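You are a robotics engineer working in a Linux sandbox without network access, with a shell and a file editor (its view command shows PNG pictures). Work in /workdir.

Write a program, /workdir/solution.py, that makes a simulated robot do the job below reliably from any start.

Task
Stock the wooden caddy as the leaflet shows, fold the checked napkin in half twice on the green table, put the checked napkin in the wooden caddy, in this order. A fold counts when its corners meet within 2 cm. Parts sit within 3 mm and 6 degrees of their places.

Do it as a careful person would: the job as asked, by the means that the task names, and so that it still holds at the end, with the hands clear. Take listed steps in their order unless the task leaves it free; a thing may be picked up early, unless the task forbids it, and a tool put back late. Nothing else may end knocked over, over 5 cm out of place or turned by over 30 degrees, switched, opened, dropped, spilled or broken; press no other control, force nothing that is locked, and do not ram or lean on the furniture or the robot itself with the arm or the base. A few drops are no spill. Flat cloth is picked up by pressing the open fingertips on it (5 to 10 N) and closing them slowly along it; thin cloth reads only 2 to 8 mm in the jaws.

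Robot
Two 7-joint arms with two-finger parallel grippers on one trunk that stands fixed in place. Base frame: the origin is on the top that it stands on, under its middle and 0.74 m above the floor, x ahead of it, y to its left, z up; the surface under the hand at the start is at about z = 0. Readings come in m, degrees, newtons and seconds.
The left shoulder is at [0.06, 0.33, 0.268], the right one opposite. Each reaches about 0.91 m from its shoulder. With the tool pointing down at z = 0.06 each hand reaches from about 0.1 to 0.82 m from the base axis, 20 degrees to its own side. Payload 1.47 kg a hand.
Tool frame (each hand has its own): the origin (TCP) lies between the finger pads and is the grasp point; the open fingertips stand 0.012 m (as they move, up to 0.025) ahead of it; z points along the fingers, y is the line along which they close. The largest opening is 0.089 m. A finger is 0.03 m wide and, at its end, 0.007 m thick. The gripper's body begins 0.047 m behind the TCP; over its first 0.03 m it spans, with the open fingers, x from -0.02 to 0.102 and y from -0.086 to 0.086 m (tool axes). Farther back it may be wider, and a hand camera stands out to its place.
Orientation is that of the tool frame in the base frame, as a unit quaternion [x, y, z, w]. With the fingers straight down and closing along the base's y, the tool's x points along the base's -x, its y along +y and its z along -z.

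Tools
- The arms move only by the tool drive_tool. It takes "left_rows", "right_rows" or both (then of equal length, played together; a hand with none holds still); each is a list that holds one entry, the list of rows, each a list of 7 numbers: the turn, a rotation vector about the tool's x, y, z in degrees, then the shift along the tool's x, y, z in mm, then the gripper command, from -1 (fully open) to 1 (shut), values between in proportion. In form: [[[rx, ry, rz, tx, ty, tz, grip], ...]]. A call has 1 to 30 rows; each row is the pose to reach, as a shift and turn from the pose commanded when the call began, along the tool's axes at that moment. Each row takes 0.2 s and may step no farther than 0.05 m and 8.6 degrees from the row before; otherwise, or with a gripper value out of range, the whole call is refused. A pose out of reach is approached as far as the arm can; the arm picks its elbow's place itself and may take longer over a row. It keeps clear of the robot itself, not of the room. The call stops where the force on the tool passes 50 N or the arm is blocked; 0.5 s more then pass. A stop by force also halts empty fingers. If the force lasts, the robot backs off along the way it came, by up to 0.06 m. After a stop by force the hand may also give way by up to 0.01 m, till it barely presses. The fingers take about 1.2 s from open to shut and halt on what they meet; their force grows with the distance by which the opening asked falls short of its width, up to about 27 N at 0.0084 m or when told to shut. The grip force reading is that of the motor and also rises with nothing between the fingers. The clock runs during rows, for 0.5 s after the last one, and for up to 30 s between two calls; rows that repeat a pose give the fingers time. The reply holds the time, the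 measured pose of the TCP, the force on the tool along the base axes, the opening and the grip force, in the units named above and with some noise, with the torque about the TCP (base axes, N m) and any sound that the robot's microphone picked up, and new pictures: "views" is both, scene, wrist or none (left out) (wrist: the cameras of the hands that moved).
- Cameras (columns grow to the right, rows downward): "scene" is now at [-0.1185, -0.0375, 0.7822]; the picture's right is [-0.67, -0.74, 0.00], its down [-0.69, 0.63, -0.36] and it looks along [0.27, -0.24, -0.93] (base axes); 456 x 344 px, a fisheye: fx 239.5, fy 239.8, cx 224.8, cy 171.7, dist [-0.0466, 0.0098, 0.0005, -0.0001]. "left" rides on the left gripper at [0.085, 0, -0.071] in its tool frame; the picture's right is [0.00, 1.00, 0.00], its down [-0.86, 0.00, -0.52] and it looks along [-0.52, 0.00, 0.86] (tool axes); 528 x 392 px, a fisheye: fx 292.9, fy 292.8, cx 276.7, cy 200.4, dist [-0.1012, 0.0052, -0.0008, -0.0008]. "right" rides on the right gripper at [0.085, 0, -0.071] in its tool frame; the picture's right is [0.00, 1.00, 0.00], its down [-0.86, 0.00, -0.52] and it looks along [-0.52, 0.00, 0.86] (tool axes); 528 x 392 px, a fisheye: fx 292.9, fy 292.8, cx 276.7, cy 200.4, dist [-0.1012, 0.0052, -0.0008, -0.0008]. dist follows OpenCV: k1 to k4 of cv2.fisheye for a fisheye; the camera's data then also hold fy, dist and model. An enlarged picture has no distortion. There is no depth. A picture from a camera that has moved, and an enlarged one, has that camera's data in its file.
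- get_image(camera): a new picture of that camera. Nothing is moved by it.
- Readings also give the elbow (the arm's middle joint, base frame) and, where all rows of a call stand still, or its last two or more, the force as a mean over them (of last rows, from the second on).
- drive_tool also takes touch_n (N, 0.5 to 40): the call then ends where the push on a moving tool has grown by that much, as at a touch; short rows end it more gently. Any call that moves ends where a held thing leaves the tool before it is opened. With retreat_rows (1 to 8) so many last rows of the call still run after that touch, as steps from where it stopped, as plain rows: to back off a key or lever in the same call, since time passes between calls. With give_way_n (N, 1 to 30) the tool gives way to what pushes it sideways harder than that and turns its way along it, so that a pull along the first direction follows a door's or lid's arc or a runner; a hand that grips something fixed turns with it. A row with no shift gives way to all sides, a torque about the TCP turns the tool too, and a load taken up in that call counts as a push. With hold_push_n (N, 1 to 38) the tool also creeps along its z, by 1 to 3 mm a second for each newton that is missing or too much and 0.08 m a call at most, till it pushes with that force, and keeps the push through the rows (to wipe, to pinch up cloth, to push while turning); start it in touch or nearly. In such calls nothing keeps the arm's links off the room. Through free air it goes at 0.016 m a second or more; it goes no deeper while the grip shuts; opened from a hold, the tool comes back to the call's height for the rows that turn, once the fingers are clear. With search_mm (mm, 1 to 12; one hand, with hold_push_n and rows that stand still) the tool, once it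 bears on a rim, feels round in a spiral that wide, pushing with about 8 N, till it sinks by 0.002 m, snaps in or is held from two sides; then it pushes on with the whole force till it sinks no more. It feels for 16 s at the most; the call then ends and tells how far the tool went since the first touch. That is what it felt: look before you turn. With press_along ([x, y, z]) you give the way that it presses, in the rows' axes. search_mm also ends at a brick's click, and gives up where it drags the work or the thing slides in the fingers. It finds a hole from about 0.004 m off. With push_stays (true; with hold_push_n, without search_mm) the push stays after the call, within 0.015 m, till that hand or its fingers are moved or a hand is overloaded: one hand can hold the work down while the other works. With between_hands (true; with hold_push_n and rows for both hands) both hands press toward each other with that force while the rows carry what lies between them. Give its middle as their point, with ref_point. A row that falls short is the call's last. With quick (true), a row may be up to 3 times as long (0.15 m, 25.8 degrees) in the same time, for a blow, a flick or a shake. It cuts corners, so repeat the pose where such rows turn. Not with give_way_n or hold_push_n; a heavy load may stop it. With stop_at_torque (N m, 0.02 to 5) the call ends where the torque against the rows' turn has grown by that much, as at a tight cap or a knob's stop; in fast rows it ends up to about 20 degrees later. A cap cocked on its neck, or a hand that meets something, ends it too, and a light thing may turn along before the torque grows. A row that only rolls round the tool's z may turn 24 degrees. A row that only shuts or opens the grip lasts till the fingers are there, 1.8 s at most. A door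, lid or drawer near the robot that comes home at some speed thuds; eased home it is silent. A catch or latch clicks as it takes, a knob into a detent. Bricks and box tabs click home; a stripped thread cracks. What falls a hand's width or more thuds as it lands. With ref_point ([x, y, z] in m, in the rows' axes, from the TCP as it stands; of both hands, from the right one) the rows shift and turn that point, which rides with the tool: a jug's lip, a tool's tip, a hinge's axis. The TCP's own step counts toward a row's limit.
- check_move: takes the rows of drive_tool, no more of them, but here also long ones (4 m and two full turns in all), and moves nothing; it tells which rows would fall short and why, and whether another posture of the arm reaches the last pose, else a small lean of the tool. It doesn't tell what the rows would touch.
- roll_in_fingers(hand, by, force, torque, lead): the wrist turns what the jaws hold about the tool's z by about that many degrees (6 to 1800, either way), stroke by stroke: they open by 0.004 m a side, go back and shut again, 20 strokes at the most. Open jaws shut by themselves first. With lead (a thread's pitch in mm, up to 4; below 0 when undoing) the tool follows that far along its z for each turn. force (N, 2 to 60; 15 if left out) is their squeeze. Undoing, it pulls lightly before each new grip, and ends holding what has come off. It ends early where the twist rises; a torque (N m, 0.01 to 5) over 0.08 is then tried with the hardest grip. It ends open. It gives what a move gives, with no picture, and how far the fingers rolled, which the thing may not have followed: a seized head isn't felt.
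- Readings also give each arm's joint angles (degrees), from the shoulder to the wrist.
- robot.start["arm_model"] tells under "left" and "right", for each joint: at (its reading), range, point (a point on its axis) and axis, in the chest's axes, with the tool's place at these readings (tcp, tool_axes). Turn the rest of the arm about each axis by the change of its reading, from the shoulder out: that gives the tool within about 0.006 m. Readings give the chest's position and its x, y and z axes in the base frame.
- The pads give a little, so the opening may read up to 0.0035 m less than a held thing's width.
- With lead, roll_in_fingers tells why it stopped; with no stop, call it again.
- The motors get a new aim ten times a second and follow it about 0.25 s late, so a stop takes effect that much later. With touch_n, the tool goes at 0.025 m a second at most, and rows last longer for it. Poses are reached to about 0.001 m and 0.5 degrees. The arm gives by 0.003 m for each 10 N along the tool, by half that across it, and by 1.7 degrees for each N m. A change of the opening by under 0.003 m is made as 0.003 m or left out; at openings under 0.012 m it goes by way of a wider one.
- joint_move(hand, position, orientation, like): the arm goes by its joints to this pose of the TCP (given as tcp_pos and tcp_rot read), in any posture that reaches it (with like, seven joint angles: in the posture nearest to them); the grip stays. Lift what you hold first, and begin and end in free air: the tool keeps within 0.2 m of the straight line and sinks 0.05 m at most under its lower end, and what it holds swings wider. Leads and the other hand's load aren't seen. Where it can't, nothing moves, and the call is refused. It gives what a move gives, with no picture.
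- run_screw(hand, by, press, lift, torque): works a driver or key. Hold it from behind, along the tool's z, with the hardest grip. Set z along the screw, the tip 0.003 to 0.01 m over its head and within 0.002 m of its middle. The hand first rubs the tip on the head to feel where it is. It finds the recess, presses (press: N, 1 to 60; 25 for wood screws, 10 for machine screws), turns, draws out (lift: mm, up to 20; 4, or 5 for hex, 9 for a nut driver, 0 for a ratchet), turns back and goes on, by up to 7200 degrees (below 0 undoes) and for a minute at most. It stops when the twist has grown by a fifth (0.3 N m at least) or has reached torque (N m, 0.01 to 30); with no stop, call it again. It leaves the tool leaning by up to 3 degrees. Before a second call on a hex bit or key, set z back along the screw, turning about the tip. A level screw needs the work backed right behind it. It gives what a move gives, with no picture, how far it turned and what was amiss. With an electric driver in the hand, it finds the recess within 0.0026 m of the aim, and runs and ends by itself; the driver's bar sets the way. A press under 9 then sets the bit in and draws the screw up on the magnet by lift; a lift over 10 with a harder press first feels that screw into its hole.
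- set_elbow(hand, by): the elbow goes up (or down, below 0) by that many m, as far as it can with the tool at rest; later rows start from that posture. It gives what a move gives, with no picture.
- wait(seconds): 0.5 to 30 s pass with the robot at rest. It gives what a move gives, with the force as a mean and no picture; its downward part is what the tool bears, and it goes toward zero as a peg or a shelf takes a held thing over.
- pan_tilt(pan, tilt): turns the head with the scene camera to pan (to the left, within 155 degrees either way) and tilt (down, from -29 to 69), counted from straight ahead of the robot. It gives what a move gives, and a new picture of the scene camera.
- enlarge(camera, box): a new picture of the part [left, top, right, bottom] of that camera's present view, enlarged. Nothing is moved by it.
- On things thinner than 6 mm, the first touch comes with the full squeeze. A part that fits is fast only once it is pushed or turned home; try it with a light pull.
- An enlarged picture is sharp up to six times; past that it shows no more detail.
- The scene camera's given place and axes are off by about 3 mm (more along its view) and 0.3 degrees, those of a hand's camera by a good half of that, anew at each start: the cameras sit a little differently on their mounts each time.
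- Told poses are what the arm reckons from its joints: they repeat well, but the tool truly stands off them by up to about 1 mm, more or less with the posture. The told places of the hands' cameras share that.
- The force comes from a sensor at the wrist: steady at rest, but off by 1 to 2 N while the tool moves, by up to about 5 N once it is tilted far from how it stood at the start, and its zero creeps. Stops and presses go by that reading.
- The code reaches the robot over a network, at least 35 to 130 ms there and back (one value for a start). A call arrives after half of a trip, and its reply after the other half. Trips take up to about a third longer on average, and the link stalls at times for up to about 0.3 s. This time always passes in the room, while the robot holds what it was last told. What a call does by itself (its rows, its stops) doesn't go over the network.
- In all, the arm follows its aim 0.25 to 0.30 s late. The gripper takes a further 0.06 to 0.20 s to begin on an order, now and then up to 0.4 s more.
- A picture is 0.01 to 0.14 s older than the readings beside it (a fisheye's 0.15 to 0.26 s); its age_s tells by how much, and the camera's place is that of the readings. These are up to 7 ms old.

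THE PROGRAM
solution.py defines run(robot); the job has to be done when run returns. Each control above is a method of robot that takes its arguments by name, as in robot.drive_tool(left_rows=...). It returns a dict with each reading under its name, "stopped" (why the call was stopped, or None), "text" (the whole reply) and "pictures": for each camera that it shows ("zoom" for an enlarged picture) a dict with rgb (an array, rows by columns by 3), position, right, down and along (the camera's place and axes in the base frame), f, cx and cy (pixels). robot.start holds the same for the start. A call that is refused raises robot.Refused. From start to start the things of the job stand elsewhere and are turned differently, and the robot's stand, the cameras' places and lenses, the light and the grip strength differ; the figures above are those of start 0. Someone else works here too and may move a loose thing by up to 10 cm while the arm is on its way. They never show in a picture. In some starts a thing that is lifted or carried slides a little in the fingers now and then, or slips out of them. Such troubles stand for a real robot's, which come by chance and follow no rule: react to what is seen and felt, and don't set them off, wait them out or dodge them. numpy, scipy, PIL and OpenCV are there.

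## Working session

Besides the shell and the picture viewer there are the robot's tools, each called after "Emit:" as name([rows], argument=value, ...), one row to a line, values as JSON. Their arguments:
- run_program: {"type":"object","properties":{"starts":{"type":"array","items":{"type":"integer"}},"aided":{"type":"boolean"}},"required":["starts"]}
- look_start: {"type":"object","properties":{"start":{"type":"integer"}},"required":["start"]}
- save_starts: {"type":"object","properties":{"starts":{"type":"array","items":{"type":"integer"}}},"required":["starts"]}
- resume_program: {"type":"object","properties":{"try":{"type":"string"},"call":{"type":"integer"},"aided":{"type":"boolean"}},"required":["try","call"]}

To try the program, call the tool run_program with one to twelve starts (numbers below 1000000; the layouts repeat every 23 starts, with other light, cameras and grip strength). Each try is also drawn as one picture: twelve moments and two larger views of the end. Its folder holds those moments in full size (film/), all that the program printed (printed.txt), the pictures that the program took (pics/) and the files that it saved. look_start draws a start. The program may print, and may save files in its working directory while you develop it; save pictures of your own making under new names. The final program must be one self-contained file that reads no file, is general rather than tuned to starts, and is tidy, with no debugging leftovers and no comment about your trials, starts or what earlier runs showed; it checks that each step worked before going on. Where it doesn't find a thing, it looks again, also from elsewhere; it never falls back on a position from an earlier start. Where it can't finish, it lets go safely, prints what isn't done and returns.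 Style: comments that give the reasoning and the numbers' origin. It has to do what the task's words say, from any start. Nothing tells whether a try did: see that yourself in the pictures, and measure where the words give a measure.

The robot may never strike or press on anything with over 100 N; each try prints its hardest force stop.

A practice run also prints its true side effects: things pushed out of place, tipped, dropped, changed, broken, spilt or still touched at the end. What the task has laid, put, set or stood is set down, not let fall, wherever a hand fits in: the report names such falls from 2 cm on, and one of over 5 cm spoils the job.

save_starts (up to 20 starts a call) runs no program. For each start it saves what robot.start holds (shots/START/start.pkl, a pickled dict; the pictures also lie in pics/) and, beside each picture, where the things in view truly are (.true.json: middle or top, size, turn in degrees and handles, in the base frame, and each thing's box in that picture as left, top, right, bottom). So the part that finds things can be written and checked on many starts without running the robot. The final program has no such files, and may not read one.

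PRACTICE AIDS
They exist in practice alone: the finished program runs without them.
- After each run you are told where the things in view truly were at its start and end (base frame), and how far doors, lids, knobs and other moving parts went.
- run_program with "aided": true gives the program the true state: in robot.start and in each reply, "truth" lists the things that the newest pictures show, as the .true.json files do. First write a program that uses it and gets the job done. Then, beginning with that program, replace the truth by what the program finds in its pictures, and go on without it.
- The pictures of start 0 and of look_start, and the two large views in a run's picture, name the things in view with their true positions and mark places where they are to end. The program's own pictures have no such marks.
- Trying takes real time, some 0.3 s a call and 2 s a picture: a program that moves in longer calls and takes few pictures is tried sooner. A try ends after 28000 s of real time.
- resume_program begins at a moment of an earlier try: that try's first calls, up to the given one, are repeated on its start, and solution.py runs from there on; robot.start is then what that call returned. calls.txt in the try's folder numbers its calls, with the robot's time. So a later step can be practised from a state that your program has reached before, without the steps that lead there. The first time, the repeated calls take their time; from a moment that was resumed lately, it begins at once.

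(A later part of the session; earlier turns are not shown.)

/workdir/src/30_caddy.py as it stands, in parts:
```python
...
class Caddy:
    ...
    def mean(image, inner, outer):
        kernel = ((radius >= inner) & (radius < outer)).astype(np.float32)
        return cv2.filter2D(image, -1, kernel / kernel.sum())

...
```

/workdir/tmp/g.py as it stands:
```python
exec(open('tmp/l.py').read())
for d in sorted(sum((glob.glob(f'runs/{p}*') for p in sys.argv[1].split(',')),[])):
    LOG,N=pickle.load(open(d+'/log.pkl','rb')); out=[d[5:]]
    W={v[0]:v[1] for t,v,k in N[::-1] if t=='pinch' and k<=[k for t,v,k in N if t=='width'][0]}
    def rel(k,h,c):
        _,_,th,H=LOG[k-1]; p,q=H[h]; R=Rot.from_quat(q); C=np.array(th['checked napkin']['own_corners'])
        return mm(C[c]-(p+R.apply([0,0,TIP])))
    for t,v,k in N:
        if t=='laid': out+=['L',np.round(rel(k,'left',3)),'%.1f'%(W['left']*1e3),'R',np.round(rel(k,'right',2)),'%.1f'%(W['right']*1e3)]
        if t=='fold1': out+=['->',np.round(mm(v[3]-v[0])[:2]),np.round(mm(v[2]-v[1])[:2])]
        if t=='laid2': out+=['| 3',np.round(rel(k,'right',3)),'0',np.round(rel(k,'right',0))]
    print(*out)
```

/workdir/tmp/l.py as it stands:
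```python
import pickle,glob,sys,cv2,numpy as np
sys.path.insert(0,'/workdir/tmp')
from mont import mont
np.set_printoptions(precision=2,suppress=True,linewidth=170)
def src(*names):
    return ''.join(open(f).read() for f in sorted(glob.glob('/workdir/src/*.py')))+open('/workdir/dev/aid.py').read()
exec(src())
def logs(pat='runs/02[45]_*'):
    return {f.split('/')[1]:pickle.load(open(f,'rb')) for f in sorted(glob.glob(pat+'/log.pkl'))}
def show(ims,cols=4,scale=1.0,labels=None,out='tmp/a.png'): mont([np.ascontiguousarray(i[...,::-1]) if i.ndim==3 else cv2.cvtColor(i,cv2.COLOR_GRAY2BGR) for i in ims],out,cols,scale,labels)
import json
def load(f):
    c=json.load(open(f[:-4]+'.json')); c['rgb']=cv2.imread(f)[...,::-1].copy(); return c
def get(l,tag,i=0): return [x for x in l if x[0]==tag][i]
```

Emit:
run_program(starts=[55,56,57,58,61,62,64,65], aided=true)

```text
start 55: the program ran to its end; ended at 40 s after 28 calls; force stops 0; side effects: none; picture: runs/067_start55/film.png
truly, at the start (base frame, m): white shaker middle [0.717, -0.297, 0.048], turned 135.0 degrees; black shaker middle [0.674, -0.419, 0.048], turned 135.0 degrees; red sauce bottle middle [0.552, -0.462, 0.055], turned 135.0 degrees; green sauce bottle middle [0.729, -0.364, 0.055], turned 135.0 degrees; orange sauce bottle middle [0.607, -0.407, 0.055], turned 135.0 degrees; ranch bottle middle [0.662, -0.352, 0.055], turned 135.0 degrees; lime juice bottle middle [0.619, -0.474, 0.055], turned 135.0 degrees; checked napkin middle [0.194, 0.027, 0.014], its own corners [[0.247, 0.031, 0.001], [0.231, -0.055, 0.004], [0.12, -0.092, 0.001], [0.168, 0.155, 0.001]], 35% lying open; green table top [0.214, -0.26, 0.0], turned 135.0 degrees; wooden caddy top [0.508, -0.227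, 0.006], turned 135.0 degrees; table caddy leaflet middle [0.329, -0.606, 0.133], turned 120.0 degrees; wooden caddy middle [0.486, -0.249, 0.015], turned 135.0 degrees; bottle board middle [0.654, -0.399, 0.004], turned 135.0 degrees
truly, at the end (base frame, m): white shaker middle [0.717, -0.297, 0.048], turned 135.0 degrees; black shaker middle [0.674, -0.419, 0.048], turned 135.0 degrees; red sauce bottle middle [0.552, -0.462, 0.055], turned 135.0 degrees; green sauce bottle middle [0.729, -0.364, 0.055], turned 135.0 degrees; orange sauce bottle middle [0.607, -0.407, 0.055], turned 135.0 degrees; ranch bottle middle [0.662, -0.352, 0.055], turned 135.0 degrees; lime juice bottle middle [0.619, -0.474, 0.055], turned 135.0 degrees; checked napkin middle [0.194, 0.027, 0.014], its own corners [[0.247, 0.031, 0.001], [0.231, -0.055, 0.004], [0.12, -0.092, 0.001], [0.168, 0.155, 0.001]], 35% lying open; green table top [0.214, -0.26, 0.0], turned 135.0 degrees; wooden caddy top [0.508, -0.227, 0.006], turned 135.0 degrees; soup bowl middle [0.368, 0.679, 0.194], turned -135.0 degrees; wooden caddy middle [0.486, -0.249, 0.015], turned 135.0 degrees
cr(0.53 0.83) TROUBLE the napkin's corner isn't where I saw it elb-271@27 real 33

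start 56: the program ran to its end; ended at 286 s after 191 calls; force stops 0; side effects: none; picture: runs/067_start56/film.png
truly, at the start (base frame, m): white shaker middle [0.717, -0.297, 0.048], turned 135.0 degrees; black shaker middle [0.674, -0.419, 0.048], turned 135.0 degrees; red sauce bottle middle [0.552, -0.462, 0.055], turned 135.0 degrees; green sauce bottle middle [0.729, -0.364, 0.055], turned 135.0 degrees; orange sauce bottle middle [0.607, -0.407, 0.055], turned 135.0 degrees; ranch bottle middle [0.662, -0.352, 0.055], turned 135.0 degrees; lime juice bottle middle [0.619, -0.474, 0.055], turned 135.0 degrees; checked napkin middle [0.194, 0.027, 0.014], its own corners [[0.247, 0.031, 0.001], [0.231, -0.055, 0.004], [0.12, -0.092, 0.001], [0.168, 0.155, 0.001]], 35% lying open; green table top [0.214, -0.26, 0.0], turned 135.0 degrees; wooden caddy top [0.508, -0.227, 0.006], turned 135.0 degrees; table caddy leaflet middle [0.297, -0.539, 0.133], turned 148.0 degrees; wooden caddy middle [0.486, -0.249, 0.015], turned 135.0 degrees
truly, at the end (base frame, m): checked napkin middle [0.264, 0.111, 0.003], its own corners [[0.135, 0.191, 0.001], [0.342, -0.043, 0.001], [0.309, -0.063, 0.001], [0.12, 0.171, 0.002]], 47% lying open; green table top [0.214, -0.26, 0.0], turned 135.0 degrees; wooden caddy top [0.508, -0.227, 0.006], turned 135.0 degrees
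cr(0.32 0.78) cr(0.19 0.39) cl(0.22 0.65) lw2.0[5:1.3] rw2.4[17,2:0.8] TOUCH@56 D282 f(0:0,-13 0.26 5,14) f(1:0,-18 0.35 6,11) 
 fold1@66 -1,-13 2,-30 | t(-1,19 0.57 g3,-19) t(-0,30 0.34 g-1,-17) 
 pressed1@71 -1,-13 2,-30 | 
 40/9 -1,-13 rw2.4[6:1.9] 2.4/11.6 2,-25,33 0,-6,12 TOUCH@87 
 56/12 1,-18 LEANT@98 LEANT@99 rw2.7[-2,-8,-7,-19,2:2.5] 2.7/3.1 0,-12,21 0,9,4 
 40/0 -2,-25 TOUCH@112 rw2.7[-7:1.9] TOUCH@113 2.7/4.1 0,-23,7 -0,-1,1 TOUCH@115 TOUCH@116 TOUCH@117 
 56/0 6,-11 TOUCH@122 TOUCH@126 rw11.9[34,9:0.9] TOUCH@127 11.9/3.1 4,-17,18 4,-9,24 TOUCH@129 TOUCH@130 TOUCH@131 TOUCH@133 
 56/12 7,-10 TOUCH@136 TOUCH@139 rw3.1[7:1.9] TOUCH@140 3.1/3.1 1,-15,2 -1,-6,1 TOUCH@142 TOUCH@143 TOUCH@144 
 40/0 7,-13 TOUCH@149 TOUCH@153 rw12.9[15,-4:1.4] TOUCH@154 12.9/3.7 4,-21,5 5,-9,1 TOUCH@156 TOUCH@157 TOUCH@158 
 56/0 1,-26 rw3.7[-16,-0,4:2.4] 3.7/3.7 0,-17,25 0,-3,0 
 40/9 -9,-29 TOUCH@178 short@181 short@182 short@183 short@185 TOUCH@186 rw2.4[21,46,-21,-34,44,15:-0.2] short@187 STOP stopped in row 1 (left hand): the arm was blocked (hand on the other a 2.4/3.1 1,-23,-1 -0,-10,-4 elb-322@58 real 698

start 57: the program ran to its end; ended at 292 s after 199 calls; force stops 0; side effects: none; picture: runs/067_start57/film.png
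truly, at the start (base frame, m): white shaker middle [0.717, -0.297, 0.048], turned 135.0 degrees; black shaker middle [0.674, -0.419, 0.048], turned 135.0 degrees; red sauce bottle middle [0.552, -0.462, 0.055], turned 135.0 degrees; green sauce bottle middle [0.729, -0.364, 0.055], turned 135.0 degrees; orange sauce bottle middle [0.607, -0.407, 0.055], turned 135.0 degrees; ranch bottle middle [0.662, -0.352, 0.055], turned 135.0 degrees; lime juice bottle middle [0.619, -0.474, 0.055], turned 135.0 degrees; checked napkin middle [0.194, 0.027, 0.014], its own corners [[0.247, 0.031, 0.001], [0.231, -0.055, 0.004], [0.12, -0.092, 0.001], [0.168, 0.155, 0.001]], 35% lying open; green table top [0.214, -0.26, 0.0], turned 135.0 degrees; wooden caddy top [0.508, -0.227, 0.006], turned 135.0 degrees; table caddy leaflet middle [0.293, -0.552, 0.133], turned 147.0 degrees; wooden caddy middle [0.486, -0.249, 0.015], turned 135.0 degrees
truly, at the end (base frame, m): checked napkin middle [0.248, 0.136, 0.002], its own corners [[0.094, 0.215, 0.001], [0.296, -0.043, 0.001], [0.289, -0.043, 0.001], [0.1, 0.201, 0.007]], 50% lying open; green table top [0.214, -0.26, 0.0], turned 135.0 degrees; soup bowl middle [0.368, 0.679, 0.194], turned -135.0 degrees
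cr(0.32 0.77) cr(0.18 0.43) cl(0.21 0.62) lw2.3[4:1.3] rw2.3[2:1.3] D291 f(0:4,2 0.31 14,1) f(1:-2,-0 0.32 8,-4) 
 fold1@73 -1,4 -3,-3 | t(4,-4 0.49 g-2,5) t(1,-2 0.42 g-2,5) 
 pressed1@78 -1,4 -3,-3 | 
 56/0 -1,4 rw11.9[-5,-3,3,-2,-9,-8:1.9] 11.6/10.4 5,-20,7 8,-19,-6 
 40/9 -2,8 TOUCH@112 rw2.3[-19,49,21,-74,13,82:-0.2] TOUCH@113 2.0/2.9 0,-12,2 42,-6,-26 TOUCH@115 TOUCH@116 TOUCH@117 
 56/12 -4,0 TOUCH@122 TOUCH@127 rw12.5[42,-40,-11:1.9] TOUCH@128 12.5/3.5 4,-12,-2 4,-16,-2 TOUCH@130 TOUCH@131 TOUCH@132 
 40/0 4,2 rw3.5[11,17,-1:1.1] 3.5/2.9 1,-21,2 -0,-23,-0 
 40/9 -21,0 TOUCH@152 TOUCH@158 rw2.9[12,9,-9,-3:1.8] TOUCH@159 2.9/2.9 0,-17,14 1,-16,-0 TOUCH@161 TOUCH@162 TOUCH@163 
 56/12 -20,1 TOUCH@171 rw3.2[11:1.9] TOUCH@172 3.2/3.2 0,-18,15 0,-15,1 TOUCH@174 TOUCH@175 TOUCH@176 
 40/0 -15,-4 short@181 TOUCH@181 short@182 short@183 short@184 short@185 short@186 short@187 short@188 TOUCH@189 rw2.9[35,9,21,-25,4,2:0.7] TOUCH@190 2.9/10.7 1,-20,12 1,-20,-3 TOUCH@192 short@193 TOUCH@193 short@194 TOUCH@194 
 56/0 -14,-6 short@199 STOP stopped in row 2 (left hand): the arm was blocked (arm near the other  TROUBLE stopped in row 2 (left hand): the arm was blocked (arm near the other arm); the commanded pose is now the measured one elb-316@65 real 614

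start 58: the program ran to its end; ended at 290 s after 187 calls; force stops 0; side effects: none; picture: runs/067_start58/film.png
truly, at the start (base frame, m): white shaker middle [0.717, -0.297, 0.048], turned 135.0 degrees; black shaker middle [0.674, -0.419, 0.048], turned 135.0 degrees; red sauce bottle middle [0.552, -0.462, 0.055], turned 135.0 degrees; green sauce bottle middle [0.729, -0.364, 0.055], turned 135.0 degrees; orange sauce bottle middle [0.607, -0.407, 0.055], turned 135.0 degrees; ranch bottle middle [0.662, -0.352, 0.055], turned 135.0 degrees; lime juice bottle middle [0.619, -0.474, 0.055], turned 135.0 degrees; checked napkin middle [0.194, 0.027, 0.014], its own corners [[0.247, 0.031, 0.001], [0.231, -0.055, 0.004], [0.12, -0.092, 0.001], [0.168, 0.155, 0.001]], 35% lying open; green table top [0.214, -0.26, 0.0], turned 135.0 degrees; wooden caddy top [0.508, -0.227, 0.006], turned 135.0 degrees; table caddy leaflet middle [0.359, -0.606, 0.133], turned 116.0 degrees; wooden caddy middle [0.486, -0.249, 0.015], turned 135.0 degrees; bottle board middle [0.654, -0.399, 0.004], turned 135.0 degrees
truly, at the end (base frame, m): red sauce bottle middle [0.552, -0.462, 0.055], turned 135.0 degrees; orange sauce bottle middle [0.607, -0.407, 0.055], turned 135.0 degrees; lime juice bottle middle [0.619, -0.474, 0.055], turned 135.0 degrees; checked napkin middle [0.242, 0.121, 0.005], its own corners [[0.14, 0.128, 0.001], [0.294, -0.047, 0.001], [0.297, -0.049, 0.001], [0.114, 0.144, 0.001]], 44% lying open; green table top [0.214, -0.26, 0.0], turned 135.0 degrees
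cr(0.34 0.76) cr(0.22 0.34) cl(0.21 0.60) lw2.5[2:1.3] rw2.5[6:1.3] D284 f(0:-0,-0 0.34 5,-4) f(1:2,-1 0.27 7,-3) 
 fold1@64 -1,3 -4,5 | t(1,-4 0.43 g-2,4) t(5,-8 0.78 g-2,3) 
 pressed1@69 -1,3 -4,5 | 
 56/0 -1,3 rw4.0[-9,-4:1.9] 3.5/4.0 0,-18,15 0,-13,11 
 40/9 5,1 TOUCH@91 TOUCH@98 rw3.2[28,-12,11,13,3:0.7] TOUCH@99 3.2/12.5 -0,-20,6 -1,-17,9 TOUCH@101 TOUCH@102 TOUCH@103 
 56/12 -13,-5 TOUCH@111 rw2.7[8:1.9] TOUCH@112 2.7/3.5 -1,-24,14 -1,-13,-0 TOUCH@114 TOUCH@115 TOUCH@116 
 40/0 -1,-8 TOUCH@121 TOUCH@125 rw3.5[25,5:1.1] TOUCH@126 3.5/3.2 -0,-19,6 -0,-19,0 TOUCH@128 TOUCH@129 TOUCH@130 
 40/9 23,3 TOUCH@135 TOUCH@139 rw4.7[18,6:1.4] TOUCH@140 4.7/4.0 1,-9,-0 -1,-20,-1 TOUCH@142 TOUCH@143 TOUCH@144 TOUCH@146 
 56/12 14,7 rw4.0[25,-2:1.1] 4.0/5.3 -1,-10,-11 0,-23,-1 
 40/0 16,11 rw6.7[3:1.9] 6.7/4.7 2,-20,-2 -3,-29,-2 TOUCH@171 
 56/0 24,6 short@176 short@177 short@178 short@179 short@180 short@181 rw3.2[75,21,23,4:-1.7] TOUCH@183 3.2/0.0 4,-21,-16 -15,-14,-18 TOUCH@185 short@186 TOUCH@186 TOUCH@187 elb-320@56 real 686

start 61: the program ran to its end; ended at 276 s after 194 calls; force stops 0; side effects: none; picture: runs/067_start61/film.png
truly, at the start (base frame, m): white shaker middle [0.717, -0.297, 0.048], turned 135.0 degrees; black shaker middle [0.674, -0.419, 0.048], turned 135.0 degrees; red sauce bottle middle [0.552, -0.462, 0.055], turned 135.0 degrees; green sauce bottle middle [0.729, -0.364, 0.055], turned 135.0 degrees; orange sauce bottle middle [0.607, -0.407, 0.055], turned 135.0 degrees; ranch bottle middle [0.662, -0.352, 0.055], turned 135.0 degrees; lime juice bottle middle [0.619, -0.474, 0.055], turned 135.0 degrees; checked napkin middle [0.194, 0.027, 0.014], its own corners [[0.247, 0.031, 0.001], [0.231, -0.055,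 0.004], [0.12, -0.092, 0.001], [0.168, 0.155, 0.001]], 35% lying open; green table top [0.214, -0.26, 0.0], turned 135.0 degrees; wooden caddy top [0.508, -0.227, 0.006], turned 135.0 degrees; table caddy leaflet middle [0.321, -0.571, 0.133], turned 128.0 degrees; wooden caddy middle [0.486, -0.249, 0.015], turned 135.0 degrees
truly, at the end (base frame, m): red sauce bottle middle [0.552, -0.462, 0.055], turned 135.0 degrees; checked napkin middle [0.27, 0.099, 0.003], its own corners [[0.127, 0.139, 0.001], [0.336, -0.071, 0.001], [0.334, -0.074, 0.001], [0.106, 0.152, 0.003]], 48% lying open; green table top [0.214, -0.26, 0.0], turned 135.0 degrees
cr(0.29 0.75) cr(0.20 0.37) cl(0.19 0.59) lw2.5[0:1.3] rw2.5[19,-3:0.7] D290 f(0:3,3 0.30 10,2) f(1:-1,-1 0.27 6,-3) 
 fold1@66 -2,-1 -6,4 | t(3,3 0.37 g-0,4) t(4,-7 0.70 g-2,6) 
 pressed1@71 -2,-1 -6,4 | 
 40/9 -2,-1 rw4.7[-1,-1:1.9] 4.7/4.7 3,-22,1 2,-20,-1 
 56/12 -1,-1 rw3.2[-4,-12,-8:1.9] 3.2/4.0 1,-10,2 1,-18,-0 
 40/0 6,0 TOUCH@113 rw4.0[3,37,-1:0.8] TOUCH@114 4.0/3.6 2,-23,-0 1,-22,-1 TOUCH@116 TOUCH@117 TOUCH@118 
 56/0 1,-1 rw2.9[-7:1.9] 2.9/4.3 1,-16,3 2,-23,-0 
 56/12 -26,8 rw2.9[-6,13,-4,-1:1.5] 2.9/4.7 -0,-10,11 1,-17,-0 TOUCH@147 
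 40/0 -14,10 short@152 short@153 short@154 short@155 short@156 short@157 short@158 short@159 rw2.2[-17,26,-18,16,-8,-7:1.7] 2.2/2.9 1,-20,-3 29,-22,-30 short@164 TOUCH@164 TOUCH@165 
 56/0 1,1 short@170 short@171 rw0.0[8:1.9] 0.0/0.0 34,-34,-26 35,-31,-26 
 40/9 -1,-3 rw3.2[5,-8,-7,-5:1.9] 3.2/3.6 1,-16,11 1,-16,-1 elb-329@58 real 613

start 62: the program ran to its end; ended at 316 s after 207 calls; force stops 0; side effects: none; picture: runs/067_start62/film.png
truly, at the start (base frame, m): white shaker middle [0.717, -0.297, 0.048], turned 135.0 degrees; black shaker middle [0.674, -0.419, 0.048], turned 135.0 degrees; red sauce bottle middle [0.552, -0.462, 0.055], turned 135.0 degrees; green sauce bottle middle [0.729, -0.364, 0.055], turned 135.0 degrees; orange sauce bottle middle [0.607, -0.407, 0.055], turned 135.0 degrees; ranch bottle middle [0.662, -0.352, 0.055], turned 135.0 degrees; lime juice bottle middle [0.619, -0.474, 0.055], turned 135.0 degrees; checked napkin middle [0.194, 0.027, 0.014], its own corners [[0.247, 0.031, 0.001], [0.231, -0.055, 0.004], [0.12, -0.092, 0.001], [0.168, 0.155, 0.001]], 35% lying open; green table top [0.214, -0.26, 0.0], turned 135.0 degrees; wooden caddy top [0.508, -0.227, 0.006], turned 135.0 degrees; table caddy leaflet middle [0.292, -0.649, 0.133], turned 134.0 degrees; wooden caddy middle [0.486, -0.249, 0.015], turned 135.0 degrees; bottle board middle [0.654, -0.399, 0.004], turned 135.0 degrees
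truly, at the end (base frame, m): red sauce bottle middle [0.552, -0.462, 0.055], turned 135.0 degrees; checked napkin middle [0.25, 0.137, 0.005], its own corners [[0.138, 0.163, 0.015], [0.303, -0.031, 0.001], [0.307, -0.034, 0.001], [0.129, 0.179, 0.019]], 44% lying open; green table top [0.214, -0.26, 0.0], turned 135.0 degrees; wooden caddy top [0.508, -0.227, 0.006], turned 135.0 degrees
cr(0.32 0.71) cr(0.21 0.36) cl(0.22 0.66) lw2.4[3:1.3] rw2.4[-8:1.3] D286 f(0:0,-0 0.29 9,-4) f(1:0,-1 0.27 8,-5) 
 fold1@73 -1,1 -3,3 | t(1,-2 0.39 g-2,5) t(4,-6 0.73 g-3,3) 
 pressed1@78 -1,1 -3,3 | 
 56/0 -1,1 rw3.3[-8:1.9] 2.7/9.9 1,-19,14 0,-18,4 
 40/9 -6,2 rw3.9[7,10,8,1,-2:1.6] 2.7/2.7 0,-23,16 0,-17,8 
 56/12 -10,0 TOUCH@124 rw2.7[6,7,60,-26,-20,-24:2.2] TOUCH@125 2.7/3.3 0,-23,26 0,-18,-1 TOUCH@127 TOUCH@128 TOUCH@129 
 40/0 43,2 TOUCH@134 short@139 TOUCH@139 rw3.3[74,-46,-8:1.1] TOUCH@140 2.4/2.4 1,-14,3 -6,-16,-18 TOUCH@142 short@143 TOUCH@143 short@144 TOUCH@144 TOUCH@146 
 40/9 24,8 TOUCH@149 TOUCH@157 rw10.8[67,-15,33,10,-22,-3:-0.3] TOUCH@158 10.8/3.9 -4,-4,14 -2,-16,-26 TOUCH@160 TOUCH@161 short@162 TOUCH@162 TOUCH@164 
 56/12 16,8 TOUCH@167 TOUCH@170 rw3.3[1:1.9] TOUCH@171 3.3/3.3 0,2,25 0,-19,1 TOUCH@173 TOUCH@174 TOUCH@175 
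 40/0 29,15 rw5.1[-2,-1,-3,-5:1.9] 5.1/3.3 2,-6,15 -0,-25,-2 
 56/0 18,15 rw4.8[18,8,4,4:1.4] 3.9/3.6 1,1,10 -0,-3,3 elb-316@65 real 730

start 64: the program ran to its end; ended at 179 s after 115 calls; force stops 0; side effects: napkin is still touched; picture: runs/067_start64/film.png
truly, at the start (base frame, m): white shaker middle [0.717, -0.297, 0.048], turned 135.0 degrees; black shaker middle [0.674, -0.419, 0.048], turned 135.0 degrees; red sauce bottle middle [0.552, -0.462, 0.055], turned 135.0 degrees; green sauce bottle middle [0.729, -0.364, 0.055], turned 135.0 degrees; orange sauce bottle middle [0.607, -0.407, 0.055], turned 135.0 degrees; ranch bottle middle [0.662, -0.352, 0.055], turned 135.0 degrees; lime juice bottle middle [0.619, -0.474, 0.055], turned 135.0 degrees; checked napkin middle [0.194, 0.027, 0.014], its own corners [[0.247, 0.031, 0.001], [0.231, -0.055, 0.004], [0.12, -0.092, 0.001], [0.168, 0.155, 0.001]], 35% lying open; green table top [0.214, -0.26, 0.0], turned 135.0 degrees; wooden caddy top [0.508, -0.227, 0.006], turned 135.0 degrees; table caddy leaflet middle [0.284, -0.571, 0.133], turned 121.0 degrees; wooden caddy middle [0.486, -0.249, 0.015], turned 135.0 degrees
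truly, at the end (base frame, m): green sauce bottle middle [0.729, -0.364, 0.055], turned 135.0 degrees; checked napkin middle [0.296, 0.068, 0.003], its own corners [[0.148, 0.112, 0.001], [0.36, -0.1, 0.001], [0.363, -0.102, 0.001], [0.146, 0.11, 0.002]], 45% lying open; green table top [0.214, -0.26, 0.0], turned 135.0 degrees; wooden caddy top [0.508, -0.227, 0.006], turned 135.0 degrees
cr(0.32 0.80) cr(0.20 0.41) cl(0.19 0.64) lw2.1[7:1.3] rw2.1[6:1.3] D284 f(0:2,-0 0.36 2,-6) f(1:-0,2 0.30 -0,5) 
 fold1@64 -2,8 -5,5 | t(4,-9 0.56 g-1,8) t(4,-7 0.66 g-2,4) 
 pressed1@69 -2,8 -5,5 | 
 40/0 -2,8 rw5.3[-17,-8,-1:2.4] 5.3/4.4 2,-17,5 2,-20,-4 
 56/0 -4,2 rw12.0[-10,-15,-16,5,15,8:2.4] 12.0/6.7 6,-20,4 11,-18,-5 
 40/9 -11,-4 TOUCH@110 STOP stopped in row 1 (left hand): the arm was blocked (hand on the other a TROUBLE stopped in row 1 (left hand): the arm was blocked (hand on the other arm); the commanded pose is now the measured one elb-327@56 real 350

start 65: the program ran to its end; ended at 280 s after 196 calls; force stops 0; side effects: none; picture: runs/067_start65/film.png
truly, at the start (base frame, m): white shaker middle [0.717, -0.297, 0.048], turned 135.0 degrees; black shaker middle [0.674, -0.419, 0.048], turned 135.0 degrees; red sauce bottle middle [0.552, -0.462, 0.055], turned 135.0 degrees; green sauce bottle middle [0.729, -0.364, 0.055], turned 135.0 degrees; orange sauce bottle middle [0.607, -0.407, 0.055], turned 135.0 degrees; ranch bottle middle [0.662, -0.352, 0.055], turned 135.0 degrees; lime juice bottle middle [0.619, -0.474, 0.055], turned 135.0 degrees; checked napkin middle [0.194, 0.027, 0.014], its own corners [[0.247, 0.031, 0.001], [0.231, -0.055, 0.004], [0.12, -0.092, 0.001], [0.168, 0.155, 0.001]], 35% lying open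; green table top [0.214, -0.26, 0.0], turned 135.0 degrees; wooden caddy top [0.508, -0.227, 0.006], turned 135.0 degrees; table caddy leaflet middle [0.3, -0.642, 0.133], turned 149.0 degrees; wooden caddy middle [0.486, -0.249, 0.015], turned 135.0 degrees
truly, at the end (base frame, m): red sauce bottle middle [0.552, -0.462, 0.055], turned 135.0 degrees; checked napkin middle [0.25, 0.11, 0.003], its own corners [[0.09, 0.177, 0.001], [0.32, -0.063, 0.001], [0.293, -0.064, 0.001], [0.107, 0.164, 0.002]], 48% lying open; green table top [0.214, -0.26, 0.0], turned 135.0 degrees
cr(0.31 0.77) cr(0.20 0.40) cl(0.21 0.64) lw2.4[23,-4:0.6] rw2.0[9:1.3] D286 f(0:4,4 0.33 3,-3) f(1:0,3 0.27 -2,5) 
 fold1@65 -1,4 -1,-1 | t(4,-1 0.42 g-0,5) t(2,-1 0.66 g-2,4) 
 pressed1@70 -1,4 -1,-1 | 
 56/0 -1,4 rw2.8[-7,-7:1.9] 2.8/2.8 1,-20,16 1,-21,6 
 40/9 -1,-8 TOUCH@92 TOUCH@100 rw3.6[34,-15,-10,14,25,-25:1.2] TOUCH@101 3.6/3.6 1,-17,-0 1,-12,-0 TOUCH@103 TOUCH@104 TOUCH@105 TOUCH@107 
 56/12 1,-7 TOUCH@110 TOUCH@114 rw3.6[11,12:1.9] TOUCH@115 3.6/3.6 1,-16,-0 1,-12,-1 TOUCH@117 TOUCH@118 TOUCH@119 
 40/0 -2,-5 rw2.8[-9,-8,1,9,-5:1.6] 2.8/3.2 3,-18,30 2,-24,0 
 40/9 -10,-1 short@141 TOUCH@141 TOUCH@149 rw4.3[6,14,23,-30,-25,66:0.5] TOUCH@150 4.3/4.1 1,-24,0 0,-19,-2 TOUCH@152 TOUCH@153 TOUCH@154 
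 56/12 2,-1 TOUCH@159 TOUCH@163 rw3.2[21,-2:1.3] TOUCH@164 3.2/2.8 1,-15,2 1,-18,-0 TOUCH@166 TOUCH@167 TOUCH@168 
 40/0 -1,-2 short@173 short@174 short@175 short@176 TOUCH@177 rw2.8[60,1:0.1] TOUCH@178 2.8/2.0 1,-23,1 36,-16,-25 TOUCH@180 short@181 TOUCH@181 TOUCH@182 
 56/0 -1,-3 short@187 rw3.2[-6,-2:1.9] 3.2/3.2 1,-24,4 0,-22,2 elb-327@57 real 618
```

```bash
cd /workdir && python3 - <<'E'
import pickle,glob,re,numpy as np
R=[]
for d in sorted(glob.glob('runs/067*')):
    T=pickle.load(open(d+'/text.pkl','rb'))
    for i,(tool,kw,n,text,H) in enumerate(T):
        if tool=='drive_tool' and 'hold_push_n' not in kw and H['right'][1][6]<-120 and len(n)==2:
            l,r=np.array(H['left'][0]),np.array(H['right'][0]); f=eval(re.search(r'left_force: (.*)',text).group(1))
            R.append((l[1]-r[1],l[0]-r[0],l[0],(f[0]+f[1])*.707))
R=np.array(R)
for lo in range(96,136,4):
    m=(R[:,0]>=lo)&(R[:,0]<lo+4)
    if m.any(): print(lo,m.sum(),np.round(np.percentile(R[m,3],[0,50,100]),1), np.round(R[m&(R[:,3]>2)][:,2].mean()) if (m&(R[:,3]>2)).any() else '')
E
python3 tmp/g.py 067 | cut -c1-110
```

```text
104 8 [ 2.3  9.4 18.5] 9.0
108 188 [-1.   8.  29.4] -11.0
112 56 [-2.6 -0.1  8. ] 6.0
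116 51 [-2.7 -0.1  5.3] -6.0
120 23 [-1.3  0.1  0.6] 
124 22 [-0.4  0.1  0.6] 
067_start55
067_start56 L [23. -0.  1.] 2.0 R [-26.  -1.   1.] 2.4 -> [ -1. -13.] [  2. -30.]
067_start57 L [19. -0.  1.] 2.3 R [-22.  -0.   1.] 2.3 -> [-1.  4.] [-3. -3.]
067_start58 L [24. -0.  2.] 2.5 R [-25.  -0.   1.] 2.5 -> [-1.  3.] [-4.  5.]
067_start61 L [20. -0.  2.] 2.5 R [-24.   1.   1.] 2.5 -> [-2. -1.] [-6.  4.]
067_start62 L [23. -1.  1.] 2.4 R [-24.  -0.   0.] 2.4 -> [-1.  1.] [-3.  3.]
067_start64 L [24. -0.  2.] 2.1 R [-23.   0.   1.] 2.1 -> [-2.  8.] [-5.  5.]
067_start65 L [23. -1.  0.] 2.4 R [-26.   0.   1.] 2.0 -> [-1.  4.] [-1. -1.]
```

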